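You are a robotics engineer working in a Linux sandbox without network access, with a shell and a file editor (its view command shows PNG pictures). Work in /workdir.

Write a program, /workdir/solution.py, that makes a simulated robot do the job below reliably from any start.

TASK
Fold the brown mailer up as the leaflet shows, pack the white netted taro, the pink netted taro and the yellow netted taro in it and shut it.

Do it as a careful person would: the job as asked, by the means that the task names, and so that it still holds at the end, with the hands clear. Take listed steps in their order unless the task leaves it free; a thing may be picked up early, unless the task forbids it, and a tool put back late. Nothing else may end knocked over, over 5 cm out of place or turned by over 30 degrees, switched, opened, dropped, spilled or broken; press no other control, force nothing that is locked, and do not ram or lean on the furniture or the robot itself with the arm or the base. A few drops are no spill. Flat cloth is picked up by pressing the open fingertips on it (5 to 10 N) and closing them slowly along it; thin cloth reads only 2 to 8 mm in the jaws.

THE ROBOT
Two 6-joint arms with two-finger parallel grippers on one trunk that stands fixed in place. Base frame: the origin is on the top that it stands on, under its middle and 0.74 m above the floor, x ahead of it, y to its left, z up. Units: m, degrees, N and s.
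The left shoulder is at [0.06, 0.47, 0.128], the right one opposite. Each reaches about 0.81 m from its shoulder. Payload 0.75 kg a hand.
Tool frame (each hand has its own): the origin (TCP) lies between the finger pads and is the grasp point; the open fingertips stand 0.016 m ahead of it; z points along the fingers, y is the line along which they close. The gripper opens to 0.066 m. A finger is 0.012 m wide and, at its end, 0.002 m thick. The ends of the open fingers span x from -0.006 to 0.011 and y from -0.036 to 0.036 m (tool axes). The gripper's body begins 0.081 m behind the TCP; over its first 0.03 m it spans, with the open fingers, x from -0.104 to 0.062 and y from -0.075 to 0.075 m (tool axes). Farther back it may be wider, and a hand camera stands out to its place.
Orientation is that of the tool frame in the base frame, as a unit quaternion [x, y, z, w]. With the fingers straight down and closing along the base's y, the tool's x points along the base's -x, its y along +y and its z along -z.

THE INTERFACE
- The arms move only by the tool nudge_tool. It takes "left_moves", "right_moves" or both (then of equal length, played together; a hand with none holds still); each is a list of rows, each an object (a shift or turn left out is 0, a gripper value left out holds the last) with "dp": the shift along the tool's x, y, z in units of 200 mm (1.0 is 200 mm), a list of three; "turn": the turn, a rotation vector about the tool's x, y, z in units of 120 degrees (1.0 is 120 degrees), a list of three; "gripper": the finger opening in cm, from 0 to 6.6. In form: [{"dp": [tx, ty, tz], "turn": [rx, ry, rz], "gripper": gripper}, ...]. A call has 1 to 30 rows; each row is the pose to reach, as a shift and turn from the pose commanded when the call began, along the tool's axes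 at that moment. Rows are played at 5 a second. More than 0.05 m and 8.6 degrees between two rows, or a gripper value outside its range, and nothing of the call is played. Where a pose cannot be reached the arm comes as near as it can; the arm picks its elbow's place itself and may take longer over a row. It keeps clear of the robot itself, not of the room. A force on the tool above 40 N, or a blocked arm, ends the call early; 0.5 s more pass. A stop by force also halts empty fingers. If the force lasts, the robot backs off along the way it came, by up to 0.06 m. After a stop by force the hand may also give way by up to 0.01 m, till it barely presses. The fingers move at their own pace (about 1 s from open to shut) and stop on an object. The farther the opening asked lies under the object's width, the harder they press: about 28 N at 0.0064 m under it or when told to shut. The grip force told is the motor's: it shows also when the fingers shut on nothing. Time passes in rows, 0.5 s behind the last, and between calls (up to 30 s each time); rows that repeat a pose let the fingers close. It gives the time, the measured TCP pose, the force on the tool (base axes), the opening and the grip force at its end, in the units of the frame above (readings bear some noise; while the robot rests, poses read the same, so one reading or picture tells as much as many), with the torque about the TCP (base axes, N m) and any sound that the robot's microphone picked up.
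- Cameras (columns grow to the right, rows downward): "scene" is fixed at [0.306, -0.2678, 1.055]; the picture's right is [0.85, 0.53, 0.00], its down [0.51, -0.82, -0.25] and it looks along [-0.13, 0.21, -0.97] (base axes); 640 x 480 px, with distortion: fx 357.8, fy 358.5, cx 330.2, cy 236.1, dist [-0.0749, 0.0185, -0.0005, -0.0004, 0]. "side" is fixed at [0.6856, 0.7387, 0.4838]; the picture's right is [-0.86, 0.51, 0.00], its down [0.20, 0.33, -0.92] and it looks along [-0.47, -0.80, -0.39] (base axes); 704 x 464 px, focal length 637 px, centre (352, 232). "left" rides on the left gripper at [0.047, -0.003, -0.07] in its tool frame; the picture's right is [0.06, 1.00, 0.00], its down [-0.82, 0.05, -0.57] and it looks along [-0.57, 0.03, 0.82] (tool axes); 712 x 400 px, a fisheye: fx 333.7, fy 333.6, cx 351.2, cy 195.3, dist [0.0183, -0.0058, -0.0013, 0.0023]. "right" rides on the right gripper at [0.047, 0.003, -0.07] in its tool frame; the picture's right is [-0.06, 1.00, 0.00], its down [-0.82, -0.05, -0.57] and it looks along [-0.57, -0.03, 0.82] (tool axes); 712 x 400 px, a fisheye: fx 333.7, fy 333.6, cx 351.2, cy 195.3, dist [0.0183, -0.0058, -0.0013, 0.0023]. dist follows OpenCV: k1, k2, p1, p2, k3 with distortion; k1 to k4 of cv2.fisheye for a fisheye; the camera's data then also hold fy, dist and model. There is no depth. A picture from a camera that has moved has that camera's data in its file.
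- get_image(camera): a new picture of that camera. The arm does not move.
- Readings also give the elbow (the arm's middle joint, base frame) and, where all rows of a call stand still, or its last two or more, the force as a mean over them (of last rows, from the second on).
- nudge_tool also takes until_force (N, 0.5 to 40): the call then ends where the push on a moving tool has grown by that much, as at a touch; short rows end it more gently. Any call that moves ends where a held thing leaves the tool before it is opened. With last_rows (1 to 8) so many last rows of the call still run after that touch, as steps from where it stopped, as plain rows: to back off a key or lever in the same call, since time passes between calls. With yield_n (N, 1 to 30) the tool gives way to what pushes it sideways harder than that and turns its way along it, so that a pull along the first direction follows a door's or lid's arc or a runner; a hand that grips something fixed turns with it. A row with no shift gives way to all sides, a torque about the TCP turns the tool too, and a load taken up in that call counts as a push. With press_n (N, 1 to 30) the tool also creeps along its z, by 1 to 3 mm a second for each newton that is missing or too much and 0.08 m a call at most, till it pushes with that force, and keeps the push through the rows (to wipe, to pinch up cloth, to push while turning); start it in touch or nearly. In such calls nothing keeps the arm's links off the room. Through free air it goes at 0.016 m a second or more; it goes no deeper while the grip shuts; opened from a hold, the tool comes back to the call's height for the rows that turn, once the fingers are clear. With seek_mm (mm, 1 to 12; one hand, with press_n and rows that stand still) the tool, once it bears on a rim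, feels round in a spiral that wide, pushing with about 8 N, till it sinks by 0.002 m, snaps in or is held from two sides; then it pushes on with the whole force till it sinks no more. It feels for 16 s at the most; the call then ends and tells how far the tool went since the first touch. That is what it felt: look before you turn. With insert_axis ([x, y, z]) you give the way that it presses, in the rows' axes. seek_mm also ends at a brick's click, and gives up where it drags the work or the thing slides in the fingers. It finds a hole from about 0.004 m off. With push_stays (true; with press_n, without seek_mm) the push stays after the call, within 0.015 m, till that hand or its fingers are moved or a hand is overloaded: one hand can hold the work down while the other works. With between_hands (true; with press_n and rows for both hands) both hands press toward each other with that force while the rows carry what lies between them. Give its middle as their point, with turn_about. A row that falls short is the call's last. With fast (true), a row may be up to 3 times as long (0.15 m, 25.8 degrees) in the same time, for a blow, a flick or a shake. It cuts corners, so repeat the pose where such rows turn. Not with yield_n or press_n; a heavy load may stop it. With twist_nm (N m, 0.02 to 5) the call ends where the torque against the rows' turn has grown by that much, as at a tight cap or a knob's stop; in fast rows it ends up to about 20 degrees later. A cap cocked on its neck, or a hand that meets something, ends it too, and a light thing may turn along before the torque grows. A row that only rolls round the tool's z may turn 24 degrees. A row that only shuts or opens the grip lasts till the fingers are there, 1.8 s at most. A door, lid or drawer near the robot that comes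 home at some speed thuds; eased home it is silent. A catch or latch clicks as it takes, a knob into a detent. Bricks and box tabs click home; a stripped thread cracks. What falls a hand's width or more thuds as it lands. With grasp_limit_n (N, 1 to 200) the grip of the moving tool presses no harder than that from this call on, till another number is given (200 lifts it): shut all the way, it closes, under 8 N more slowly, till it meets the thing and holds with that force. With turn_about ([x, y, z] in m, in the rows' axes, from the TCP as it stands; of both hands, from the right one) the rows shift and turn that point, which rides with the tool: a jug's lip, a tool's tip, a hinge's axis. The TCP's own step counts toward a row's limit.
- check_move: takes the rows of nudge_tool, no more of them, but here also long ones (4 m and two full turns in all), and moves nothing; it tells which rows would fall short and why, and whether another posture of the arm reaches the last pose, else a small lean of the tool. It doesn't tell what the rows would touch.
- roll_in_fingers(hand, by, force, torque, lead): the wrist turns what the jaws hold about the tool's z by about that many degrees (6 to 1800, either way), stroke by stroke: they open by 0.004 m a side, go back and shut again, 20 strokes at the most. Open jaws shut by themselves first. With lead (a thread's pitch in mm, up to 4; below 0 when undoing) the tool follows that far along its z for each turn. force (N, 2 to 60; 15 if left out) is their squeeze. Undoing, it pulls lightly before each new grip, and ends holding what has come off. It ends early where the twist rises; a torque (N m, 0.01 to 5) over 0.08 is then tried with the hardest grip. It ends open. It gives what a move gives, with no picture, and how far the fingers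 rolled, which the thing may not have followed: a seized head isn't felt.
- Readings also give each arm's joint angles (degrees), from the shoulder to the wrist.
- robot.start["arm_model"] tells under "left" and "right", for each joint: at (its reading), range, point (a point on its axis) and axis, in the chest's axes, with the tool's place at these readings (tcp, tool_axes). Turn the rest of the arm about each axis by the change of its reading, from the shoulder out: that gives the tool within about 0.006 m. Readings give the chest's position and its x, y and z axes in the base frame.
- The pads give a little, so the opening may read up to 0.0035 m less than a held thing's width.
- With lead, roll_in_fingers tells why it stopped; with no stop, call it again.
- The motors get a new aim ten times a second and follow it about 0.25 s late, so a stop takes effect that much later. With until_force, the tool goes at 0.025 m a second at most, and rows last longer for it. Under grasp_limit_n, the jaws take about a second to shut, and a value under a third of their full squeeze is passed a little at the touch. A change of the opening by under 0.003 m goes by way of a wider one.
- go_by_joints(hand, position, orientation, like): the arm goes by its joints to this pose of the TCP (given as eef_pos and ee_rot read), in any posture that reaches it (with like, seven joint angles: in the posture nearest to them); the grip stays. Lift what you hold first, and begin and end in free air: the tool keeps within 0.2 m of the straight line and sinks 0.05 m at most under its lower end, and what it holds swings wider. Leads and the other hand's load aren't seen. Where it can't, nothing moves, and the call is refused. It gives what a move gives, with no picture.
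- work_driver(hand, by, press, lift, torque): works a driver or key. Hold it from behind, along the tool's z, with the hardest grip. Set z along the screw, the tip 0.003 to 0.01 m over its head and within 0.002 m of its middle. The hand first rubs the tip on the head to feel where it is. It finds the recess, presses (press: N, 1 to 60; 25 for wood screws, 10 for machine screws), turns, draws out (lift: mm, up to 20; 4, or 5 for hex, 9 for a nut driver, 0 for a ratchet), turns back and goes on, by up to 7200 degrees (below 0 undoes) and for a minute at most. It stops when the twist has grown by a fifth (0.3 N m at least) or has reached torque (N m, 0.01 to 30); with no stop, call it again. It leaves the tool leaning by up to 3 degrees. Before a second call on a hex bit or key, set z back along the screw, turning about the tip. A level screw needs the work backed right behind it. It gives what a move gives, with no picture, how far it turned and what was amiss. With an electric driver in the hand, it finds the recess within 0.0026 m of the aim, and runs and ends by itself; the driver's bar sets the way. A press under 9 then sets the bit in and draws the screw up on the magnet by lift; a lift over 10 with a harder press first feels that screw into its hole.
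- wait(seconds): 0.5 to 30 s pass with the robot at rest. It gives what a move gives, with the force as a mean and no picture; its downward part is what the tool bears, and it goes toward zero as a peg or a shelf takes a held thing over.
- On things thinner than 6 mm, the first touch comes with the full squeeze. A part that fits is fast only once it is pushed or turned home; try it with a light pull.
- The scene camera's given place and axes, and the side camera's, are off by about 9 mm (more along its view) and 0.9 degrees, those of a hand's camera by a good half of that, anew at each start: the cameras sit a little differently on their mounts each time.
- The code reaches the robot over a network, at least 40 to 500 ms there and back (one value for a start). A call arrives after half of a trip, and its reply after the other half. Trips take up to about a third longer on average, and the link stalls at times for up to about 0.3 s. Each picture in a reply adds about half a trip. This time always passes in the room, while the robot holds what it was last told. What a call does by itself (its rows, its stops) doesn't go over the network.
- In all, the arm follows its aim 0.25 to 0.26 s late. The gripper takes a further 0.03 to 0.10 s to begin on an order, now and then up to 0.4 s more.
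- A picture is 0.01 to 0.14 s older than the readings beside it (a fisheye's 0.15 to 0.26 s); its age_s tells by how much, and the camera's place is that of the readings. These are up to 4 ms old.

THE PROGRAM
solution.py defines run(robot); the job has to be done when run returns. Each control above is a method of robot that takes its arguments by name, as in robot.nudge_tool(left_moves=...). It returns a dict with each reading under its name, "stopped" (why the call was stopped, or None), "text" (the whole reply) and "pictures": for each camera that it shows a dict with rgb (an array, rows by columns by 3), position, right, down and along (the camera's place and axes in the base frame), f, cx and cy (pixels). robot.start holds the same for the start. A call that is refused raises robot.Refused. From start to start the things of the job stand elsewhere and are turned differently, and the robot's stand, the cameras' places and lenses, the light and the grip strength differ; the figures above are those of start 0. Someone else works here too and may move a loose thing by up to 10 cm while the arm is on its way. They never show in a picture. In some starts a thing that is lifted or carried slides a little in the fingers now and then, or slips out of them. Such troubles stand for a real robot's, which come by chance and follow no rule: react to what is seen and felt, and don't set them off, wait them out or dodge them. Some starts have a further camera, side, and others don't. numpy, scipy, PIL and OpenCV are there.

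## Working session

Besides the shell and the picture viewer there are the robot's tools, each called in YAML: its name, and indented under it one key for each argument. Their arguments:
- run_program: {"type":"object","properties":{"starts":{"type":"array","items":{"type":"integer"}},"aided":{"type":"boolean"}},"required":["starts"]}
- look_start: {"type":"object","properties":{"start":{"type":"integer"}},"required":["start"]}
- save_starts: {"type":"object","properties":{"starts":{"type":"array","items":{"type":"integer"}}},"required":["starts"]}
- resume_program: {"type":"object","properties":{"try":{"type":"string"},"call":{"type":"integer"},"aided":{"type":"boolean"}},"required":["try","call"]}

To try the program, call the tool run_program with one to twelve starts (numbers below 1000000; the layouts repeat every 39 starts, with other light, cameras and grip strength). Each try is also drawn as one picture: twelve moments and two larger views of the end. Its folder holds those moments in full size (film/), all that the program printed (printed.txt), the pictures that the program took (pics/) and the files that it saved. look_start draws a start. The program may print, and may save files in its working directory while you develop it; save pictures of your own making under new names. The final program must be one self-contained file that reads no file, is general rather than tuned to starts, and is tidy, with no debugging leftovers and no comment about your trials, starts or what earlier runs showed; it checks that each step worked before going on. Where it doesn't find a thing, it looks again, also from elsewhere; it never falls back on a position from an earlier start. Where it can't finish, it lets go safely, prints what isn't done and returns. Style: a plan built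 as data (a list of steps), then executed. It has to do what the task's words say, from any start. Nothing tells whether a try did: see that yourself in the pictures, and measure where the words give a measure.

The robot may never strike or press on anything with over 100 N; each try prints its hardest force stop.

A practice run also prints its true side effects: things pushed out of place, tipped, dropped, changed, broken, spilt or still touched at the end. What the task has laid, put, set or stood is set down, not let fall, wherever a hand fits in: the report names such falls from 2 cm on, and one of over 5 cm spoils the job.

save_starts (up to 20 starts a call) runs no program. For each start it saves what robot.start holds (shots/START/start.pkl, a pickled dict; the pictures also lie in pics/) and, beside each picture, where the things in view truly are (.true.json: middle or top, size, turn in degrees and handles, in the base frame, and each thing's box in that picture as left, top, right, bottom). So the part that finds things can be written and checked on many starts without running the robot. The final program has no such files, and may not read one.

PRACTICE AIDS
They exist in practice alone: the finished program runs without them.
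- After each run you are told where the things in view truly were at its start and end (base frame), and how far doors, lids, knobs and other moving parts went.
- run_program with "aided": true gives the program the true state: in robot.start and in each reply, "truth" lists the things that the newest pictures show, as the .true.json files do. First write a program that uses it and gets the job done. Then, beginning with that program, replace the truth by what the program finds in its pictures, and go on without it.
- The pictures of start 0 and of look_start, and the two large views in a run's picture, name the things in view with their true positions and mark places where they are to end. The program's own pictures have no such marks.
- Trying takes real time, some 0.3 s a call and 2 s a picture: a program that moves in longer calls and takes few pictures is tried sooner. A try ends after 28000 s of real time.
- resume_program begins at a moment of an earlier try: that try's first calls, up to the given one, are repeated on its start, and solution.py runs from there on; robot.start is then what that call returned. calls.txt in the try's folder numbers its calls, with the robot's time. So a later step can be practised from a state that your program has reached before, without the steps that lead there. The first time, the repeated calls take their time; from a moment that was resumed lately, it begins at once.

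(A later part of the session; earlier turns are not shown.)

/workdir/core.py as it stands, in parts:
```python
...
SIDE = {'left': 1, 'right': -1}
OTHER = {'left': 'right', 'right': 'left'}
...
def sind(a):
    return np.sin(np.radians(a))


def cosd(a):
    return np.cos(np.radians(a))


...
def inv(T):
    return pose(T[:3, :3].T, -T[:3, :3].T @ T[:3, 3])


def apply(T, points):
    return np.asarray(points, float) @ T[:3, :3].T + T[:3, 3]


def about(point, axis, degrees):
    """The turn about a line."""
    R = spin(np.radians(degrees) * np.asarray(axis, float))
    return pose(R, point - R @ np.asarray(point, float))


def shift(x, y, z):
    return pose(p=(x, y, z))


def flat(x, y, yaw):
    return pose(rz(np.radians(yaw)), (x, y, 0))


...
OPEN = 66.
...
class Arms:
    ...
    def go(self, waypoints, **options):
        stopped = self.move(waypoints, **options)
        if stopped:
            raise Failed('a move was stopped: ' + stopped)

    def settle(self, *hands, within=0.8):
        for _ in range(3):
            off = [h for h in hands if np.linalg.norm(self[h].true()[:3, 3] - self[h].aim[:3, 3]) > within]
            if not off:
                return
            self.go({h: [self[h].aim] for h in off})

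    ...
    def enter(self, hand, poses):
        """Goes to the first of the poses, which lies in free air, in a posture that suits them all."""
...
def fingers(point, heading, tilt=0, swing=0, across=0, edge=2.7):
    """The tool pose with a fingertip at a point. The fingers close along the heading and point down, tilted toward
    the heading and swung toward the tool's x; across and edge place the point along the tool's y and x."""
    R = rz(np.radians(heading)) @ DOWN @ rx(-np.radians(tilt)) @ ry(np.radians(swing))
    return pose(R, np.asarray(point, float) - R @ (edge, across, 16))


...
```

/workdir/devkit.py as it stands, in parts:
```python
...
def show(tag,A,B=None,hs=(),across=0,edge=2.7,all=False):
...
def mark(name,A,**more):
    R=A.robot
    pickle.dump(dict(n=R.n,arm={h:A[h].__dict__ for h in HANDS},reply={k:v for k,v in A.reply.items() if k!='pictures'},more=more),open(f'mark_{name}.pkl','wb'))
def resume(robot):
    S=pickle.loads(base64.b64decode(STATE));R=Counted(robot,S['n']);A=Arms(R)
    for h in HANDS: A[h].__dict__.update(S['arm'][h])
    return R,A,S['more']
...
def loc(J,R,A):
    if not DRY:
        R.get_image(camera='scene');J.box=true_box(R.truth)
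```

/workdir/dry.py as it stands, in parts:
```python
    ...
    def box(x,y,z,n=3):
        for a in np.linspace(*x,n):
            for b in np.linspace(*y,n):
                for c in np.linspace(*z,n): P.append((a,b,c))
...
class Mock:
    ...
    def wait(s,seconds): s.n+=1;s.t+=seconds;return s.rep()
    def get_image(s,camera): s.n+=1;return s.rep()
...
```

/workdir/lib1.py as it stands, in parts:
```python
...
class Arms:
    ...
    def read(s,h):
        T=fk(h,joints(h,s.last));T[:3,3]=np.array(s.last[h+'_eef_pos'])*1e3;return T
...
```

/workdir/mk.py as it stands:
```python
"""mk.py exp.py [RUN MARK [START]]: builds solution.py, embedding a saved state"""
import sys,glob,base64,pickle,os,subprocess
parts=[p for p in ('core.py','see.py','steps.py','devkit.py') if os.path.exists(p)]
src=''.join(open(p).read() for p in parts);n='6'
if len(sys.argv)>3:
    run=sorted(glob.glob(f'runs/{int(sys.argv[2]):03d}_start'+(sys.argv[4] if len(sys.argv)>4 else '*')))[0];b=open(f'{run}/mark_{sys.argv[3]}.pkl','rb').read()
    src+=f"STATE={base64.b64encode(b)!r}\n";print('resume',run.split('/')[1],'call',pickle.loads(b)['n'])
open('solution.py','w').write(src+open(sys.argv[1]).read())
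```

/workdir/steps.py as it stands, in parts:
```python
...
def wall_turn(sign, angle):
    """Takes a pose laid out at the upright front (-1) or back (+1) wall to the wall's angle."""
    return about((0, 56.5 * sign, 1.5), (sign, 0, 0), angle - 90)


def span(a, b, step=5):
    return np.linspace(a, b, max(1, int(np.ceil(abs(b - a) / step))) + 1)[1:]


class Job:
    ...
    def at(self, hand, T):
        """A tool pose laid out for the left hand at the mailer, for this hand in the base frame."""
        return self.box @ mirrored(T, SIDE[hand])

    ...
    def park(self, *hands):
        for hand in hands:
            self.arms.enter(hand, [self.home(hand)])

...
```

resume_program:
  try: "017_start6"
  call: 110
  aided: true

```text
start 6: the program ran to its end; ended at 310 s after 47 calls; force stops 0; side effects: taro box lid is still touched; picture: runs/022_start6/film.png
truly, at the start (base frame, m): brown mailer middle [0.242, -0.009, 0.002], turned 87.0 degrees; white netted taro middle [0.17, -0.352, 0.017], turned 163.0 degrees; brown mailer inside top [0.238, -0.009, 0.003], turned 87.0 degrees; pink netted taro middle [0.031, -0.23, 0.017], turned 146.0 degrees; yellow netted taro middle [0.046, 0.275, 0.018], turned 176.0 degrees; brown mailer front wall middle [0.329, -0.014, 0.002], turned to 0.0 degrees (shut 90.0, open 0.0); brown mailer left front ear middle [0.321, -0.134, 0.002], turned to -0.0 degrees (shut 90.0, open 0.0); brown mailer right front ear middle [0.335, 0.105, 0.002], turned to -0.0 degrees (shut 90.0, open 0.0); brown mailer back wall middle [0.154, -0.004, 0.002], turned to -0.0 degrees (shut 90.0, open 0.0); brown mailer left outer wall middle [0.234, -0.139, 0.002], turned to -0.0 degrees (shut 90.0,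 open 0.0); brown mailer right outer wall middle [0.249, 0.12, 0.002], turned to -0.0 degrees (shut 90.0, open 0.0); brown mailer left wall top middle [0.232, -0.174, 0.002], turned to 0.0 degrees (shut 90.0, open 0.0); brown mailer right wall top middle [0.251, 0.155, 0.002], turned to 0.0 degrees (shut 90.0, open 0.0); brown mailer left back ear middle [0.148, -0.124, 0.002], turned to 0.0 degrees (shut 90.0, open 0.0); brown mailer right back ear middle [0.162, 0.115, 0.002], turned to 0.0 degrees (shut 90.0, open 0.0); brown mailer left inner wall middle [0.23, -0.208, 0.002], turned to 0.0 degrees (shut 90.0, open 0.0)
truly, at the end (base frame, m): brown mailer middle [0.26, -0.001, 0.002], turned 90.0 degrees; white netted taro middle [0.17, -0.352, 0.017], turned 163.0 degrees; brown mailer inside top [0.256, -0.001, 0.004], turned 90.0 degrees; pink netted taro middle [0.031, -0.23, 0.017], turned 146.0 degrees; yellow netted taro middle [0.046, 0.275, 0.018], turned 176.0 degrees; brown mailer tuck flap middle [0.204, 0.0, 0.203], turned to 0.0 degrees (shut 90.0, open 0.0); brown mailer lid middle [0.202, -0.001, 0.12], turned to 3.3 degrees (shut 90.0, open 0.0); brown mailer right lid wing middle [0.201, 0.109, 0.12], turned to 0.1 degrees (shut 90.0, open 0.0); brown mailer left lid wing middle [0.202, -0.111, 0.121], turned to -1.5 degrees (shut 90.0, open 0.0); brown mailer back wall middle [0.202, -0.002, 0.034], turned to 87.8 degrees (shut 90.0, open 0.0); brown mailer left inner wall middle [0.261, -0.112, 0.073], turned to 62.6 degrees (shut 90.0, open 0.0); brown mailer right back ear middle [0.226, 0.099, 0.033], turned to 78.3 degrees (shut 90.0, open 0.0); brown mailer left back ear middle [0.228, -0.099, 0.034], turned to 84.9 degrees (shut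 90.0, open 0.0); brown mailer front wall middle [0.321, -0.001, 0.033], turned to 81.6 degrees (shut 90.0, open 0.0); brown mailer right front ear middle [0.295, 0.096, 0.035], turned to 86.5 degrees (shut 90.0, open 0.0); brown mailer left wall top middle [0.261, -0.139, 0.056], turned to 38.7 degrees (shut 90.0, open 0.0)
truly, parts that move: brown mailer front wall turns from 90 (shut) to 0 (open) degrees: 0 at the start, 0 to 86.6 on the way, 81.6 at the end; brown mailer left front ear turns from 90 (shut) to 0 (open) degrees: -0 at the start, -0 to 90 on the way, 84.1 at the end; brown mailer right front ear turns from 90 (shut) to 0 (open) degrees: -0 at the start, -0 to 86.7 on the way, 86.5 at the end; brown mailer back wall turns from 90 (shut) to 0 (open) degrees: -0 at the start, -0 to 89.2 on the way, 87.8 at the end; brown mailer left outer wall turns from 90 (shut) to 0 (open) degrees: -0 at the start, -0 to 90.4 on the way, 50.9 at the end; brown mailer right outer wall turns from 90 (shut) to 0 (open) degrees: -0 at the start, -0 to 0.4 on the way, 0.3 at the end; brown mailer left wall top turns from 90 (shut) to 0 (open) degrees: 0 at the start, 0 to 69.1 on the way, 38.7 at the end; brown mailer right wall top turns from 90 (shut) to 0 (open) degrees: 0 at the start, 0 to 0.6 on the way, 0.6 at the end
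[free #115] box=[253 2 2 y91 t0] LBe=78.0 LFe=84.1 Li=1.0 Lt=0.9 Lw=1.1 RFe=86.7
[lid #124] box=[257 0 2 y90 t0] B=89.0 F=81.5 RBe=78.4 lid=1.6 | l (5 56 160) e(-0.8 1.5 -0.0) F(8 3 -2) g2
[rolled #128] box=[259 3 19 y90 t9] | l (32 54 174) e(-0.2 -1.3 1.6) F(-8 -2 2) g2
[('left inner wall', array([-216.,   -4.,   55.]))]
[under #130] box=[261 4 2 y91 t0] Li=7.8 Lo=17.8 Lt=8.7 lid=2.4 | l (8 52 159) e(2.1 -2.8 -0.6) F(8 2 -2) g2 | r (-200 -15 33) e(-0.7 -0.2 0.6) F(-1 1 -4) g0
[p0 #132] box=[261 3 2 y91 t0] B=87.3 F=80.8 LBe=90.0 LFe=90.0 Li=8.9 Lo=90.4 Lt=10.7 lid=4.0 | r (-84 -10 107) e(0.5 0.1 -0.5) F(-7 4 0) g66
[p1 #134] box=[261 4 2 y91 t0] Li=12.8 Lt=44.4 | r (-57 -10 93) e(1.5 -1.1 2.9) F(1 -1 5) g62
[p2 #136] box=[262 4 2 y91 t0] Li=45.1 Lt=63.1 Lw=-1.5 | r (-49 -7 57) e(-0.2 2.0 -2.2) F(-4 3 3) g65
[p3 #140] box=[262 2 2 y91 t0] F=81.9 Li=62.5 Lt=67.0 | r (-54 -9 42) e(-0.1 0.4 -0.8) F(-5 3 2) g51
[p4 #142] box=[261 1 2 y91 t0] Li=82.4 Lt=68.5 | r (-66 -9 29) e(0.0 0.7 -0.5) F(-5 4 2) g36
[p5 #146] LFe=89.3 Li=92.9 Lo=88.8 | r (-75 -9 27) e(2.1 0.5 2.0) F(6 -2 1) g24
[p6 #148] Li=111.0 Lo=90.0 lid=3.2 | r (-88 -11 23) e(0.5 -0.9 0.6) F(7 -2 -0) g12
[squeezed #152] box=[261 0 2 y91 t0] | r (-90 -11 23) e(0.0 -0.5 0.6) F(8 -3 0) g9
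[done #156] box=[260 -1 2 y90 t0] B=87.8 F=81.6 LBe=84.9 Li=62.6 Lt=38.7 Lw=-1.5 RBe=78.3 RFe=86.5 lid=3.3
```

```bash
cd /workdir && cat > e9.py <<'EOF'
def run(robot):
    R,A,more=resume(robot);J=Job(R,A);J.box=more['box']
    a,b='right','left'
    W=lambda t,u=80,s=-53,h=42:J.at(a,wall_turn(-1,t)@fingers((u,-56.5,h),-90,0,s))
    H=lambda t:W(t,40,-8,44)
    A.go({a:[(None,30)]});A.go({a:[W(80)@shift(0,0,-50)]});A.enter(a,[H(80)@shift(0,0,-50),H(80),H(120),H(152)]);A.go({a:[H(80)]});A.settle(a);A.go({a:[(None,8)]});A.go({a:[(None,0)]})
    A.go({a:[H(t) for t in span(80,135)]});R.get_image(camera='scene');show('135',A,J.box,[a]);A[a].pressing=True
    for t in (140,145,149):
        A.go({a:[H(t)]},turn=2);R.get_image(camera='scene');show(f'{t}',A,J.box,[a])
    R.wait(seconds=15);R.get_image(camera='side');show('held',A,J.box,[a]);A.go({a:[H(135)]});A[a].pressing=False
    A.go({a:[H(t) for t in span(135,88)]});mark('front',A,box=J.box);A.go({a:[(None,40)]});R.wait(seconds=2);R.get_image(camera='scene');show('rest',A)
    R.wait(seconds=30);R.get_image(camera='scene');show('rest',A,all=True)
EOF
python mk.py e9.py 16 front && python dry.py 6 -v
```

```text
resume 016_start6 call 25
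dry ok 48 calls 127 s26 {'right': [32, 23, 21, -100, -44, 72]} 383 41
27 {'right': [27, 17, 24, -105, -49, 75]} 398 55
jump right [ 47.  36. -30.  16.  87. -41.]
29 {'right': [48, 38, -24, 16, 79, -42]} 243 112
30 {'right': [48, 38, -24, 16, 79, -42]} 249 112
31 {'right': [48, 38, -24, 16, 79, -42]} 249 112
32 {'right': [73, 26, 12, -58, 50, 25]} 245 49
34 {'right': [75, 28, 14, -66, 53, 32]} 270 36
36 {'right': [77, 30, 15, -72, 56, 39]} 280 23
38 {'right': [78, 31, 15, -77, 59, 44]} 291 13
42 {'right': [73, 26, 12, -58, 50, 25]} 268 25
43 {'right': [51, 33, -17, 10, 71, -38]} 245 61
44 {'right': [51, 33, -17, 10, 71, -38]} 245 116
```

resume_program:
  try: "016_start6"
  call: 25
  aided: true

```text
start 6: the program ran to its end; ended at 136 s after 25 calls; force stops 0; side effects: none; picture: runs/023_start6/film.png
truly, at the start (base frame, m): brown mailer middle [0.242, -0.009, 0.002], turned 87.0 degrees; white netted taro middle [0.17, -0.352, 0.017], turned 163.0 degrees; brown mailer inside top [0.238, -0.009, 0.003], turned 87.0 degrees; pink netted taro middle [0.031, -0.23, 0.017], turned 146.0 degrees; yellow netted taro middle [0.046, 0.275, 0.018], turned 176.0 degrees; brown mailer front wall middle [0.329, -0.014, 0.002], turned to 0.0 degrees (shut 90.0, open 0.0); brown mailer left front ear middle [0.321, -0.134, 0.002], turned to -0.0 degrees (shut 90.0, open 0.0); brown mailer right front ear middle [0.335, 0.105, 0.002], turned to -0.0 degrees (shut 90.0, open 0.0); brown mailer back wall middle [0.154, -0.004, 0.002], turned to -0.0 degrees (shut 90.0, open 0.0); brown mailer left outer wall middle [0.234, -0.139, 0.002], turned to -0.0 degrees (shut 90.0, open 0.0); brown mailer right outer wall middle [0.249, 0.12,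 0.002], turned to -0.0 degrees (shut 90.0, open 0.0); brown mailer left wall top middle [0.232, -0.174, 0.002], turned to 0.0 degrees (shut 90.0, open 0.0); brown mailer right wall top middle [0.251, 0.155, 0.002], turned to 0.0 degrees (shut 90.0, open 0.0); brown mailer left back ear middle [0.148, -0.124, 0.002], turned to 0.0 degrees (shut 90.0, open 0.0); brown mailer right back ear middle [0.162, 0.115, 0.002], turned to 0.0 degrees (shut 90.0, open 0.0); brown mailer left inner wall middle [0.23, -0.208, 0.002], turned to 0.0 degrees (shut 90.0, open 0.0)
truly, at the end (base frame, m): brown mailer middle [0.293, 0.001, 0.002], turned 91.0 degrees; white netted taro middle [0.17, -0.352, 0.017], turned 163.0 degrees; brown mailer inside top [0.289, 0.001, 0.003], turned 91.0 degrees; pink netted taro middle [0.031, -0.23, 0.017], turned 146.0 degrees; yellow netted taro middle [0.046, 0.275, 0.018], turned 176.0 degrees; brown mailer front wall middle [0.351, 0.003, 0.033], turned to 87.3 degrees (shut 90.0, open 0.0); brown mailer left front ear middle [0.358, -0.117, 0.031], turned to -10.1 degrees (shut 90.0, open 0.0); brown mailer left outer wall middle [0.296, -0.129, 0.002], turned to 0.6 degrees (shut 90.0, open 0.0); brown mailer left wall top middle [0.297, -0.163, 0.002], turned to 0.7 degrees (shut 90.0, open 0.0); brown mailer back wall middle [0.205, -0.001, 0.002], turned to -0.1 degrees (shut 90.0, open 0.0); brown mailer right front ear middle [0.352, 0.122, 0.032], turned to -10.1 degrees (shut 90.0, open 0.0); brown mailer left inner wall middle [0.297, -0.198, 0.003], turned to -0.0 degrees (shut 90.0, open 0.0); brown mailer left back ear middle [0.209, -0.12, 0.002], turned to 1.3 degrees (shut 90.0, open 0.0); brown mailer right outer wall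 middle [0.29, 0.131, 0.002], turned to -0.1 degrees (shut 90.0, open 0.0); brown mailer right wall top middle [0.289, 0.166, 0.002], turned to 0.3 degrees (shut 90.0, open 0.0); brown mailer right back ear middle [0.204, 0.119, 0.002], turned to 0.5 degrees (shut 90.0, open 0.0)
truly, parts that move: brown mailer front wall turns from 90 (shut) to 0 (open) degrees: 0 at the start, 0 to 146.3 on the way, 87.3 at the end; brown mailer left front ear turns from 90 (shut) to 0 (open) degrees: -0 at the start, -22.9 to -0 on the way, -10.1 at the end; brown mailer right front ear turns from 90 (shut) to 0 (open) degrees: -0 at the start, -22.9 to -0 on the way, -10.1 at the end; brown mailer back wall turns from 90 (shut) to 0 (open) degrees: -0 at the start, -0.1 to 1.4 on the way, -0.1 at the end; brown mailer left outer wall turns from 90 (shut) to 0 (open) degrees: -0 at the start, -0 to 2 on the way, 0.6 at the end; brown mailer right outer wall turns from 90 (shut) to 0 (open) degrees: -0 at the start, -0.1 to 0.5 on the way, -0.1 at the end; brown mailer left wall top turns from 90 (shut) to 0 (open) degrees: 0 at the start, 0 to 0.7 on the way, 0.7 at the end; brown mailer right wall top turns from 90 (shut) to 0 (open) degrees: 0 at the start, 0 to 0.3 on the way, 0.3 at the end
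[135 #35] box=[296 6 2 y89 t0] F=133.4 LBe=1.3 LFe=-1.4 RFe=-1.2 | r (-39 -28 33) e(1.1 -1.7 1.5) F(3 -1 3) g2
[140 #37] box=[296 5 3 y90 t1] B=1.2 F=137.6 LFe=-3.0 RFe=-3.0 | r (-40 -25 32) e(-0.5 -1.4 2.9) F(1 -1 4) g2
[145 #39] box=[294 6 3 y91 t1] F=140.8 LFe=-7.8 RFe=-7.8 | r (-40 -23 30) e(0.5 -1.6 4.0) F(2 -1 6) g2
[149 #41] box=[293 6 3 y91 t1] F=143.2 LFe=-13.0 RFe=-13.0 | r (-39 -22 29) e(0.9 -1.8 5.4) F(2 -2 7) g2
[held #43] F=146.3 LFe=-22.9 RFe=-22.9 | r (-39 -22 29) e(0.9 -1.8 5.4) F(2 -2 7) g2
[rest #48] box=[293 1 2 y91 t0] B=-0.1 F=87.3 LFe=-10.1 RFe=-10.1
[rest #50] box=[293 1 2 y91 t0] F=87.3 LBe=1.3 LFe=-10.1 RFe=-10.1
```

```bash
cd /workdir && cat > e10.py <<'EOF'
def run(robot):
    R,A,more=resume(robot);J=Job(R,A);J.box=more['box']
    a,b='right','left'
    W=lambda t:J.at(a,wall_turn(-1,t)@fingers((40,-56.5,44),-90,0,-8))
    J.box=flat(345,0,90);A.go({a:[W(88)]},step=10)
    roll=lambda d:J.box@about((-98,0,0),(0,-1,0),d)@inv(J.box)
    A.go({a:[roll(8)@W(88)]},turn=2);R.get_image(camera='scene');show('roll',A,J.box,[a])
    print([(t['name'][13:],np.round(apply(inv(J.box),np.array(t['handles'][0])*1e3))) for t in R.truth if 'back ear' in t['name']])
    E=lambda wall,ear,s=10,low=0:J.at(b,wall_turn(1,wall)@about((95,56.5,0),(0,0,-1),ear)@fingers((95+s,56.5-low,44.5),-90,0,-62))
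    E0=E(0,45,15,33)
    to=lambda u,z:shift(*(J.box[:3,:3]@(u-105.6,0,z-12)))@E0
    back=shift(-90,0,0)
    bend=lambda t:np.interp(t,(0,60,105,150),(45,0,0,-35))
    A.enter(b,[shift(0,0,70)@E(10,10)@shift(0,0,-70),to(170,30),to(170,7),to(136,7),E(0,45),E(60,0)]+[back@E(t,bend(t)) for t in span(60,158,20)])
    A.go({b:[(to(170,30),66),to(165,10)]});A.settle(b);A.go({b:[to(136,10)]},step=10)
    A.go({a:[W(88)]},turn=2)
    A.go({b:[to(128,16),E(0,45,10,33)]},step=6)
    A.go({b:[(E(0,45),8)]},step=5);A.go({b:[(None,0)]});show('pinched',A,J.box,[b])
    A.go({b:[E(t,bend(t)) for t in span(0,70)]})
    J.box=flat(255,0,90);A.go({a:[W(88)],b:[E(70,0)]},step=10)
    A.go({a:[(None,40)]});A.go({a:[W(88)@shift(0,0,-60)]});J.park(a);mark('b70',A,box=J.box)
    A.go({b:[E(t,bend(t)) for t in span(70,135)]});R.get_image(camera='scene');show('135',A,J.box,[b]);A[b].pressing=True
    for t in (142,149,156):
        A.go({b:[E(t,bend(t))]},turn=2);R.get_image(camera='scene');show(f'{t}',A,J.box,[b])
    R.wait(seconds=15);R.get_image(camera='side');show('held',A,J.box,[b]);A.go({b:[E(t,bend(t)) for t in span(156,135)]});A[b].pressing=False
    A.go({b:[E(t,bend(t)) for t in span(135,88)]});A.go({b:[(None,40)]});A.go({b:[E(88,0)@shift(0,0,-70)]});J.park(b)
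    loc(J,R,A);show('walls',A,all=True);mark('walls',A,box=J.box)
EOF
python mk.py e10.py 23 front && python dry.py 6
```

```text
resume 023_start6 call 45
dry ok 75 calls 164 s
```

resume_program:
  try: "023_start6"
  call: 45
  aided: true

```text
start 6: the program ran to its end; ended at 173 s after 34 calls; force stops 0; side effects: none; picture: runs/024_start6/film.png
truly, at the start (base frame, m): brown mailer middle [0.242, -0.009, 0.002], turned 87.0 degrees; white netted taro middle [0.17, -0.352, 0.017], turned 163.0 degrees; brown mailer inside top [0.238, -0.009, 0.003], turned 87.0 degrees; pink netted taro middle [0.031, -0.23, 0.017], turned 146.0 degrees; yellow netted taro middle [0.046, 0.275, 0.018], turned 176.0 degrees; brown mailer front wall middle [0.329, -0.014, 0.002], turned to 0.0 degrees (shut 90.0, open 0.0); brown mailer left front ear middle [0.321, -0.134, 0.002], turned to -0.0 degrees (shut 90.0, open 0.0); brown mailer right front ear middle [0.335, 0.105, 0.002], turned to -0.0 degrees (shut 90.0, open 0.0); brown mailer back wall middle [0.154, -0.004, 0.002], turned to -0.0 degrees (shut 90.0, open 0.0); brown mailer left outer wall middle [0.234, -0.139, 0.002], turned to -0.0 degrees (shut 90.0, open 0.0); brown mailer right outer wall middle [0.249, 0.12, 0.002], turned to -0.0 degrees (shut 90.0, open 0.0); brown mailer left wall top middle [0.232, -0.174, 0.002], turned to 0.0 degrees (shut 90.0, open 0.0); brown mailer right wall top middle [0.251, 0.155, 0.002], turned to 0.0 degrees (shut 90.0, open 0.0); brown mailer left back ear middle [0.148, -0.124, 0.002], turned to 0.0 degrees (shut 90.0, open 0.0); brown mailer right back ear middle [0.162, 0.115, 0.002], turned to 0.0 degrees (shut 90.0, open 0.0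); brown mailer left inner wall middle [0.23, -0.208, 0.002], turned to 0.0 degrees (shut 90.0, open 0.0)
truly, at the end (base frame, m): brown mailer middle [0.255, 0.001, 0.002], turned 91.0 degrees; white netted taro middle [0.17, -0.352, 0.017], turned 163.0 degrees; brown mailer inside top [0.251, 0.001, 0.003], turned 91.0 degrees; pink netted taro middle [0.031, -0.23, 0.017], turned 146.0 degrees; yellow netted taro middle [0.046, 0.275, 0.018], turned 176.0 degrees; brown mailer right inner wall middle [0.253, 0.2, 0.003], turned to 0.2 degrees (shut 90.0, open 0.0); brown mailer right lid wing middle [0.193, 0.111, 0.12], turned to 0.5 degrees (shut 90.0, open 0.0); brown mailer left inner wall middle [0.257, -0.198, 0.002], turned to 0.5 degrees (shut 90.0, open 0.0); brown mailer left lid wing middle [0.195, -0.11, 0.12], turned to 1.2 degrees (shut 90.0, open 0.0); brown mailer right wall top middle [0.253, 0.166, 0.002], turned to 1.2 degrees (shut 90.0, open 0.0); brown mailer right front ear middle [0.316, 0.121, 0.031], turned to -9.8 degrees (shut 90.0, open 0.0); brown mailer left wall top middle [0.256, -0.164, 0.002], turned to 0.7 degrees (shut 90.0, open 0.0); brown mailer left front ear middle [0.318, -0.118, 0.031], turned to -9.8 degrees (shut 90.0, open 0.0); brown mailer right outer wall middle [0.253, 0.131, 0.002], turned to 0.5 degrees (shut 90.0, open 0.0); brown mailer right back ear middle [0.193, 0.12, 0.032], turned to -6.3 degrees (shut 90.0, open 0.0); brown mailer left outer wall middle [0.256, -0.129, 0.002], turned to 0.1 degrees (shut 90.0, open 0.0)
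truly, parts that move: brown mailer front wall turns from 90 (shut) to 0 (open) degrees: 0 at the start, 0 to 146.3 on the way, 86.5 at the end; brown mailer left front ear turns from 90 (shut) to 0 (open) degrees: -0 at the start, -22.8 to -0 on the way, -9.8 at the end; brown mailer right front ear turns from 90 (shut) to 0 (open) degrees: -0 at the start, -22.8 to -0 on the way, -9.8 at the end; brown mailer back wall turns from 90 (shut) to 0 (open) degrees: -0 at the start, -3.9 to 148.5 on the way, 87.5 at the end; brown mailer left outer wall turns from 90 (shut) to 0 (open) degrees: -0 at the start, -0 to 6.8 on the way, 0.1 at the end; brown mailer right outer wall turns from 90 (shut) to 0 (open) degrees: -0 at the start, -0 to 2.6 on the way, 0.5 at the end; brown mailer left wall top turns from 90 (shut) to 0 (open) degrees: 0 at the start, 0 to 1 on the way, 0.7 at the end; brown mailer right wall top turns from 90 (shut) to 0 (open) degrees: 0 at the start, 0 to 1.7 on the way, 1.2 at the end
[roll #48] box=[347 -2 16 y91 t8] B=-1.2 F=89.9 LBe=3.6 LFe=-9.9 Lo=6.8 RFe=-9.9 | r (-49 -62 50) e(-2.0 -4.2 -1.3) F(7 -7 1) g2
[('left back ear', array([-143.,   77.,    2.])), ('right back ear', array([133.,  84.,  37.]))]
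[pinched #58] box=[342 2 2 y92 t3] B=-3.9 Lo=0.6 Lt=1.0 RBe=44.5 lid=0.8 | l (102 100 9) e(-0.1 0.9 0.8) F(-5 -2 -5) g2
[135 #65] box=[262 4 2 y91 t1] B=132.2 F=86.9 Lw=1.3 RBe=-22.2 | l (107 27 34) e(2.4 -2.3 -0.4) F(2 -0 -3) g2
[142 #67] box=[263 2 2 y92 t0] B=139.0 LBe=-4.7 RBe=-27.4 | l (105 23 31) e(1.0 -2.7 -1.1) F(4 4 2) g2
[149 #69] box=[264 1 2 y92 t0] B=144.2 LBe=-15.3 RBe=-32.4 | l (103 22 28) e(-0.2 -0.8 -0.2) F(2 3 6) g2
[156 #71] box=[267 -1 2 y94 t0] B=147.9 LBe=-24.9 | l (100 20 26) e(-3.3 0.8 2.2) F(4 5 8) g2
[held #73] box=[269 -1 2 y95 t0] LBe=-29.6 | l (100 20 26) e(-3.3 0.8 2.2) F(4 5 8) g2
[walls #79] box=[255 1 2 y91 t0] LFe=-9.8 Lw=1.2 RBe=-6.3 RFe=-9.8 Rt=1.2
```

```bash
cd /workdir && cat >> steps.py <<'EOF'

    def pinch(self, hand, T):
        self.arms.go({hand: [T]})
        self.arms.settle(hand)
        self.arms.go({hand: [(None, 8)]})
        self.arms.go({hand: [(None, 0)]})

    def let_go(self, hand, back=70, opening=40):
        self.arms.go({hand: [(None, opening)]})
        self.arms.go({hand: [self.arms[hand].aim @ shift(0, 0, -back)]})

    def front_grip(self, hand, angle=88, u=40, swing=-35, height=42):
        return self.at(hand, wall_turn(-1, angle) @ fingers((u, -56.5, height), -90, 0, swing))

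    def hold_front(self, hand):
        grip = self.front_grip(hand)
        self.arms.enter(hand, [grip @ shift(0, 0, -90), grip])
        self.arms.go({hand: [(grip @ shift(0, 0, -50), 40)]})
        self.pinch(hand, grip)

    def fold_ear(self, hand, sign):
        arms = self.arms

        def tip(angle, gap=3.5, radius=42):
            ear = about((95, 56.5 * sign, 0), (0, 0, -sign), angle)
            return self.at(hand, fingers(apply(ear, (95 + radius, (56.5 + gap) * sign, 27)), -96 - 6 * sign, 0, -55))
        first = tip(0, 26, 38)
        way = [shift(0, 0, 60) @ first @ shift(0, 0, -50), first @ shift(0, 0, -25), first]
        push = [tip(a) for a in span(-10, 140, 10)]
        arms.enter(hand, way + push)
        arms.go({hand: [(way[1], 0), first]})
        arms.settle(hand)
        arms.go({hand: push}, step=8)
        self.robot.wait(seconds=10)
        arms.go({hand: [tip(a) for a in span(140, 70, 10)] + [tip(70) @ shift(0, 0, -60)]}, step=12)

    def roll_side(self, hand):
        arms, holder = self.arms, OTHER[hand]

        def tip(point, slope, opening=0):
            return self.at(hand, fingers((point[0], -10, point[1]), 0, slope - 90, 0, -opening / 2)), opening
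        rise = [tip(flap_point(a, 10, 10, 38), np.interp(a, (20, 60), (40, 50)), np.interp(a, (45, 90), (0, OPEN)))
                for a in span(5, 90, 5)]
        down = []
        for a in span(20, 180, 8):
            inner = max(10 + (a - 20) / 16, a - 88)
            point = flap_point(90, a - inner, inner, np.interp(a, (20, 120), (38, 42)))
            slope = np.interp(a, (20, 60, 100, 150), (50, 46, 58, 90))
            down.append(tip(point, slope, min(OPEN, (np.interp(a, (130, 170), (104, 101.5)) - point[0]) / sind(slope))))
        way = [tip((255, 90), 40), tip((255, 20), 40), tip((208, 20), 40)]
        arms.enter(hand, [T for T, _ in way + rise + down])
        held = arms[holder].aim
        arms.go({holder: [self.box @ about((-98 * SIDE[hand], 0, 0), (0, -SIDE[hand], 0), 9) @ inv(self.box) @ held]}, turn=2)
        arms.go({hand: way[:2]})
        arms.settle(hand)
        arms.go({hand: way[2:]}, step=8)
        arms.go({holder: [held], hand: rise[:1]}, turn=2, step=8)
        arms.go({hand: rise[1:] + down}, step=8)
        self.trace('rolled', hand)
        arms.go({hand: [(None, 0)]}, grasp_limit_n=15)
        self.trace('squeezed', hand)
        arms.go({hand: [(None, 30)]}, grasp_limit_n=200)
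        arms.go({hand: [shift(0, 0, 55) @ arms[hand].aim, shift(0, 70 * SIDE[hand], 80) @ arms[hand].aim]})


def flap_point(outer, top, inner, along):
    """(u, z) of a point on the outside of the inner wall, for the angles of the side flap's three creases."""
    point = np.array([98.3, 1.5])
    for length, angle in ((62.9, outer), (7, outer + top), (along, outer + top + inner)):
        point = point + length * np.array([cosd(angle), sind(angle)])
    return point + 1.5 * np.array([sind(angle), -cosd(angle)])
EOF
cat >> devkit.py <<'EOF'
def _trace(J,tag,*hs,**k):
    J.robot.get_image(camera='scene');show(tag,J.arms,J.box,hs,**k)
Job.trace=_trace
EOF
cat > e11.py <<'EOF'
def run(robot):
    R,A,more=resume(robot);J=Job(R,A);J.box=more['box']
    for a,b in (('right','left'),('left','right')):
        J.hold_front(a);loc(J,R,A)
        J.fold_ear(b,1);J.fold_ear(b,-1);J.park(b);loc(J,R,A);show('ears',A)
        if a=='right': J.let_go(a);J.park(a);loc(J,R,A)
    mark('ears',A,box=J.box)
    J.roll_side('right');J.park('right');J.let_go('left');J.park('left');loc(J,R,A);show('side1',A,all=True);mark('side1',A,box=J.box)
    J.hold_front('right');loc(J,R,A);J.roll_side('left');J.park('left');J.let_go('right');J.park('right');loc(J,R,A);show('side2',A,all=True);mark('side2',A,box=J.box)
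    R.get_image(camera='side')
EOF
python mk.py e11.py 24 walls && python dry.py 6
```

```text
resume 024_start6 call 79
dry ok 152 calls 351 s
```

resume_program:
  try: "024_start6"
  call: 79
  aided: true

```text
start 6: the program ran to its end; ended at 393 s after 108 calls; force stops 0; side effects: none; picture: runs/025_start6/film.png
truly, at the start (base frame, m): brown mailer middle [0.242, -0.009, 0.002], turned 87.0 degrees; white netted taro middle [0.17, -0.352, 0.017], turned 163.0 degrees; brown mailer inside top [0.238, -0.009, 0.003], turned 87.0 degrees; pink netted taro middle [0.031, -0.23, 0.017], turned 146.0 degrees; yellow netted taro middle [0.046, 0.275, 0.018], turned 176.0 degrees; brown mailer front wall middle [0.329, -0.014, 0.002], turned to 0.0 degrees (shut 90.0, open 0.0); brown mailer left front ear middle [0.321, -0.134, 0.002], turned to -0.0 degrees (shut 90.0, open 0.0); brown mailer right front ear middle [0.335, 0.105, 0.002], turned to -0.0 degrees (shut 90.0, open 0.0); brown mailer back wall middle [0.154, -0.004, 0.002], turned to -0.0 degrees (shut 90.0, open 0.0); brown mailer left outer wall middle [0.234, -0.139, 0.002], turned to -0.0 degrees (shut 90.0, open 0.0); brown mailer right outer wall middle [0.249, 0.12, 0.002], turned to -0.0 degrees (shut 90.0, open 0.0); brown mailer left wall top middle [0.232, -0.174, 0.002], turned to 0.0 degrees (shut 90.0, open 0.0); brown mailer right wall top middle [0.251, 0.155, 0.002], turned to 0.0 degrees (shut 90.0, open 0.0); brown mailer left back ear middle [0.148, -0.124, 0.002], turned to 0.0 degrees (shut 90.0, open 0.0); brown mailer right back ear middle [0.162, 0.115, 0.002], turned to 0.0 degrees (shut 90.0, open 0.0); brown mailer left inner wall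 middle [0.23, -0.208, 0.002], turned to 0.0 degrees (shut 90.0, open 0.0)
truly, at the end (base frame, m): brown mailer middle [0.257, -0.019, 0.002], turned 91.0 degrees; white netted taro middle [0.17, -0.352, 0.017], turned 163.0 degrees; brown mailer inside top [0.253, -0.019, 0.003], turned 91.0 degrees; pink netted taro middle [0.031, -0.23, 0.017], turned 146.0 degrees; yellow netted taro middle [0.046, 0.275, 0.018], turned 176.0 degrees; brown mailer left wall top middle [0.259, -0.161, 0.051], turned to 33.4 degrees (shut 90.0, open 0.0); brown mailer left inner wall middle [0.259, -0.136, 0.072], turned to 64.7 degrees (shut 90.0, open 0.0); brown mailer left lid wing middle [0.186, -0.131, 0.119], turned to 1.0 degrees (shut 90.0, open 0.0); brown mailer right wall top middle [0.255, 0.119, 0.054], turned to 37.1 degrees (shut 90.0, open 0.0); brown mailer left outer wall middle [0.259, -0.139, 0.025], turned to 46.9 degrees (shut 90.0, open 0.0); brown mailer right inner wall middle [0.255, 0.092, 0.072], turned to 63.0 degrees (shut 90.0, open 0.0); brown mailer right lid wing middle [0.182, 0.09, 0.119], turned to 0.4 degrees (shut 90.0, open 0.0); brown mailer left front ear middle [0.291, -0.116, 0.033], turned to 85.6 degrees (shut 90.0, open 0.0); brown mailer left back ear middle [0.222, -0.12, 0.035], turned to 78.7 degrees (shut 90.0, open 0.0); brown mailer right outer wall middle [0.255, 0.099, 0.026], turned to 50.4 degrees (shut 90.0, open 0.0); brown mailer right front ear middle [0.288, 0.079, 0.033], turned to 84.5 degrees (shut 90.0, open 0.0)
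truly, parts that move: brown mailer front wall turns from 90 (shut) to 0 (open) degrees: 0 at the start, 0 to 94.7 on the way, 87.4 at the end; brown mailer left front ear turns from 90 (shut) to 0 (open) degrees: -0 at the start, -9.9 to 144.3 on the way, 85.6 at the end; brown mailer right front ear turns from 90 (shut) to 0 (open) degrees: -0 at the start, -9.9 to 137.8 on the way, 84.5 at the end; brown mailer back wall turns from 90 (shut) to 0 (open) degrees: -0 at the start, -4.3 to 147.8 on the way, 81.7 at the end; brown mailer left outer wall turns from 90 (shut) to 0 (open) degrees: -0 at the start, -0 to 90.4 on the way, 46.9 at the end; brown mailer right outer wall turns from 90 (shut) to 0 (open) degrees: -0 at the start, -0.1 to 90.4 on the way, 50.4 at the end; brown mailer left wall top turns from 90 (shut) to 0 (open) degrees: 0 at the start, 0 to 60.3 on the way, 33.4 at the end; brown mailer right wall top turns from 90 (shut) to 0 (open) degrees: 0 at the start, 0 to 65.3 on the way, 37.1 at the end
[ears #106] box=[259 -1 2 y92 t0] B=77.5 F=89.5 LBe=-13.4 LFe=-9.7 Lw=1.1 RBe=85.0 RFe=81.7
[ears #136] box=[255 2 4 y90 t2] B=80.1 F=86.8 LBe=75.8 LFe=85.8 Rt=0.8
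[rolled #147] box=[261 1 2 y91 t0] B=79.3 F=88.5 LBe=89.8 LFe=89.5 Li=112.9 Lo=89.8 | r (-93 -8 23) e(3.1 1.8 0.8) F(5 -2 4) g14
[squeezed #149] B=80.2 Li=120.1 | r (-95 -8 23) e(0.3 1.6 0.5) F(6 -1 3) g9
[side1 #156] box=[259 -2 2 y91 t0] LBe=78.9 LFe=85.8 Li=64.7 Lo=50.2 Lw=1.0 RBe=84.8 RFe=81.5 Rt=1.1
[rolled #177] box=[259 -17 3 y93 t1] B=81.4 Li=79.6 RBe=89.7 RFe=89.5 Ri=110.8 Ro=89.8 Rt=64.7 | l (95 -10 25) e(-1.1 -0.0 2.4) F(1 -0 0) g12
[squeezed #179] box=[260 -19 3 y93 t1] Lo=49.5 Ri=114.5 | l (95 -10 24) e(-0.8 -0.4 1.6) F(-1 -0 2) g8
[side2 #186] box=[257 -19 2 y91 t0] LBe=78.7 LFe=85.6 Li=64.7 Lo=46.9 Lw=1.0 RBe=85.0 RFe=84.5 Ri=63.0 Ro=50.4 Rt=37.1
```

```bash
cd /workdir && python - <<'EOF'
s=open('/workdir/steps.py').read()
s=s.replace("""    def fold_ear(""","""    def hold_lid(self, hand):
        def grip(angle):
            return self.at(hand, wall_turn(1, angle) @ fingers((15, 56.5, 160), -90, 0, -12))
        self.arms.enter(hand, [grip(82) @ shift(0, 0, -95), grip(82), grip(93)])
        self.arms.go({hand: [(None, OPEN)]})
        self.pinch(hand, grip(82))
        self.arms.go({hand: [grip(a) for a in span(82, 93)]}, turn=3)

    def fold_ear(""")
open('/workdir/steps.py','w').write(s)
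EOF
cat > e12.py <<'EOF'
def run(robot):
    R,A,more=resume(robot);J=Job(R,A);J.box=more['box']
    J.let_go('left');J.park('left');loc(J,R,A);show('free',A,all=True);mark('ears',A,box=J.box)
    for a,b in (('left','right'),('right','left')):
        J.hold_lid(a);loc(J,R,A);show('lid',A)
        J.roll_side(b);J.park(b);J.let_go(a,95);J.park(a);loc(J,R,A);show('side',A,all=True);mark('side_'+b,A,box=J.box)
    R.get_image(camera='side')
EOF
python mk.py e12.py 25 ears && python dry.py 6
```

```text
resume 025_start6 call 136
dry ok 184 calls 392 s!! call 157: hands 9 mm apart, body 132 mm over table
!! call 179: hands 9 mm apart, body 132 mm over table
```

```bash
cd /workdir && sed -i 's/fingers((15, 56.5, 160), -90, 0, -12)/fingers((35, 56.5, 160), -90, 0, -12)/' steps.py && python mk.py e12.py 25 ears && python dry.py 6
```

```text
resume 025_start6 call 136
dry ok 184 calls 392 s
```

resume_program:
  try: "025_start6"
  call: 136
  aided: true

```text
start 6: the program ran to its end; ended at 410 s after 63 calls; force stops 0; side effects: none; picture: runs/026_start6/film.png
truly, at the start (base frame, m): brown mailer middle [0.242, -0.009, 0.002], turned 87.0 degrees; white netted taro middle [0.17, -0.352, 0.017], turned 163.0 degrees; brown mailer inside top [0.238, -0.009, 0.003], turned 87.0 degrees; pink netted taro middle [0.031, -0.23, 0.017], turned 146.0 degrees; yellow netted taro middle [0.046, 0.275, 0.018], turned 176.0 degrees; brown mailer front wall middle [0.329, -0.014, 0.002], turned to 0.0 degrees (shut 90.0, open 0.0); brown mailer left front ear middle [0.321, -0.134, 0.002], turned to -0.0 degrees (shut 90.0, open 0.0); brown mailer right front ear middle [0.335, 0.105, 0.002], turned to -0.0 degrees (shut 90.0, open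 0.0); brown mailer back wall middle [0.154, -0.004, 0.002], turned to -0.0 degrees (shut 90.0, open 0.0); brown mailer left outer wall middle [0.234, -0.139, 0.002], turned to -0.0 degrees (shut 90.0, open 0.0); brown mailer right outer wall middle [0.249, 0.12, 0.002], turned to -0.0 degrees (shut 90.0, open 0.0); brown mailer left wall top middle [0.232, -0.174, 0.002], turned to 0.0 degrees (shut 90.0, open 0.0); brown mailer right wall top middle [0.251, 0.155, 0.002], turned to 0.0 degrees (shut 90.0, open 0.0); brown mailer left back ear middle [0.148, -0.124, 0.002], turned to 0.0 degrees (shut 90.0, open 0.0); brown mailer right back ear middle [0.162, 0.115, 0.002], turned to 0.0 degrees (shut 90.0, open 0.0); brown mailer left inner wall middle [0.23, -0.208, 0.002], turned to 0.0 degrees (shut 90.0, open 0.0)
truly, at the end (base frame, m): brown mailer middle [0.264, 0.001, 0.002], turned 91.0 degrees; white netted taro middle [0.17, -0.352, 0.017], turned 163.0 degrees; brown mailer inside top [0.26, 0.001, 0.003], turned 91.0 degrees; pink netted taro middle [0.031, -0.23, 0.017], turned 146.0 degrees; yellow netted taro middle [0.046, 0.275, 0.018], turned 176.0 degrees; brown mailer right wall top middle [0.263, 0.139, 0.053], turned to 47.7 degrees (shut 90.0, open 0.0); brown mailer left wall top middle [0.266, -0.139, 0.051], turned to 51.1 degrees (shut 90.0, open 0.0); brown mailer left lid wing middle [0.204, -0.11, 0.12], turned to -1.4 degrees (shut 90.0, open 0.0); brown mailer right lid wing middle [0.202, 0.111, 0.12], turned to -1.5 degrees (shut 90.0, open 0.0); brown mailer right inner wall middle [0.263, 0.111, 0.07], turned to 56.0 degrees (shut 90.0, open 0.0); brown mailer left inner wall middle [0.265, -0.11, 0.066], turned to 59.8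 degrees (shut 90.0, open 0.0); brown mailer right outer wall middle [0.263, 0.12, 0.026], turned to 50.1 degrees (shut 90.0, open 0.0); brown mailer left outer wall middle [0.265, -0.119, 0.025], turned to 47.4 degrees (shut 90.0, open 0.0); brown mailer right front ear middle [0.298, 0.1, 0.034], turned to 82.1 degrees (shut 90.0, open 0.0); brown mailer left front ear middle [0.3, -0.095, 0.034], turned to 87.0 degrees (shut 90.0, open 0.0); brown mailer left back ear middle [0.232, -0.097, 0.033], turned to 83.9 degrees (shut 90.0, open 0.0)
truly, parts that move: brown mailer front wall turns from 90 (shut) to 0 (open) degrees: 0 at the start, 0 to 89.8 on the way, 84.6 at the end; brown mailer left front ear turns from 90 (shut) to 0 (open) degrees: -0 at the start, -9.8 to 146.6 on the way, 87 at the end; brown mailer right front ear turns from 90 (shut) to 0 (open) degrees: -0 at the start, -9.8 to 137.7 on the way, 82.1 at the end; brown mailer back wall turns from 90 (shut) to 0 (open) degrees: -0 at the start, -0 to 92 on the way, 87.4 at the end; brown mailer left outer wall turns from 90 (shut) to 0 (open) degrees: -0 at the start, -0 to 90.3 on the way, 47.4 at the end; brown mailer right outer wall turns from 90 (shut) to 0 (open) degrees: -0 at the start, -0 to 90.3 on the way, 50.1 at the end; brown mailer left wall top turns from 90 (shut) to 0 (open) degrees: 0 at the start, 0 to 84.8 on the way, 51.1 at the end; brown mailer right wall top turns from 90 (shut) to 0 (open) degrees: 0 at the start, 0 to 76.4 on the way, 47.7 at the end
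[free #140] box=[254 1 2 y90 t0] LBe=76.7 LFe=87.3 Lw=1.1 RFe=81.5 Rt=0.8
[lid #150] box=[257 1 2 y89 t0] B=91.9 F=86.6 RBe=84.6
[rolled #161] box=[258 1 2 y89 t0] B=90.0 LBe=89.5 LFe=89.5 Li=92.1 Lo=89.4 Lt=78.2 Lw=-2.2 lid=2.4 | r (-89 -9 28) e(6.6 1.2 5.2) F(6 -3 4) g18
[squeezed #163] Li=104.1 Lt=70.7 Lw=-1.5 | r (-92 -9 29) e(3.8 1.0 6.2) F(4 2 14) g12
[side #170] box=[259 -2 2 y89 t0] LBe=84.6 LFe=87.3 Li=59.9 Lo=50.1 Lt=51.2 Lw=-1.5 RFe=81.4 Rt=0.8
[lid #180] box=[262 0 2 y91 t0] B=90.9 LBe=87.1 Lo=47.5 lid=1.2
[rolled #189] box=[264 -2 2 y90 t0] B=90.2 F=84.6 RBe=89.5 RFe=89.4 Ri=96.7 Ro=89.3 Rt=74.8 Rw=-2.6 lid=2.0 | l (90 -9 26) e(-5.3 0.9 3.6) F(-8 -4 4) g16
[squeezed #191] Ri=100.4 Rt=72.7 | l (91 -9 26) e(-4.2 0.8 3.4) F(-4 -1 14) g14
[side #198] box=[264 1 2 y91 t0] LBe=83.9 LFe=87.0 Li=59.8 Lo=47.4 Lt=51.1 Lw=-1.4 RFe=82.1 Ri=56.0 Ro=50.1 Rt=47.7 Rw=-1.5
```

```bash
cd /workdir && python - <<'EOF'
s=open('/workdir/steps.py').read()
s=s.replace("""            inner = max(10 + (a - 20) / 16, a - 88)
            point = flap_point(90, a - inner, inner, np.interp(a, (20, 120), (38, 42)))
""","""            top = np.interp(a, (20, 100, 150, 175), (10, 85, 85, 72))
            point = flap_point(90, top, a - top, np.interp(a, (20, 105, 145), (38, 42, 54)))
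""")
s=s.replace("""        self.trace('squeezed', hand)
""","""        self.trace('squeezed', hand)
        arms[hand].pressing = True
        arms.go({hand: [shift(0, 0, -4) @ arms[hand].aim]}, step=1)
        arms[hand].pressing = False
        self.trace('pressed', hand)
""")
s=s.replace("fingers((point[0], -10, point[1])","fingers((point[0], -16, point[1])").replace("shift(0, 0, 55) @ arms[hand].aim, shift(0, 70 * SIDE[hand], 80)","shift(0, 0, 66) @ arms[hand].aim, shift(0, 70 * SIDE[hand], 90)")
open('/workdir/steps.py','w').write(s)
EOF
cat > e12.py <<'EOF'
def run(robot):
    R,A,more=resume(robot);J=Job(R,A);J.box=more['box']
    for a,b in (('left','right'),('right','left')):
        J.hold_lid(a);loc(J,R,A);show('lid',A)
        J.roll_side(b);J.park(b);J.let_go(a,95);J.park(a);loc(J,R,A);show('side',A,all=True);mark('side_'+b,A,box=J.box)
    R.get_image(camera='side')
EOF
python mk.py e12.py 26 ears && python dry.py 6
```

```text
resume 026_start6 call 140
dry ok 189 calls 396 s
```

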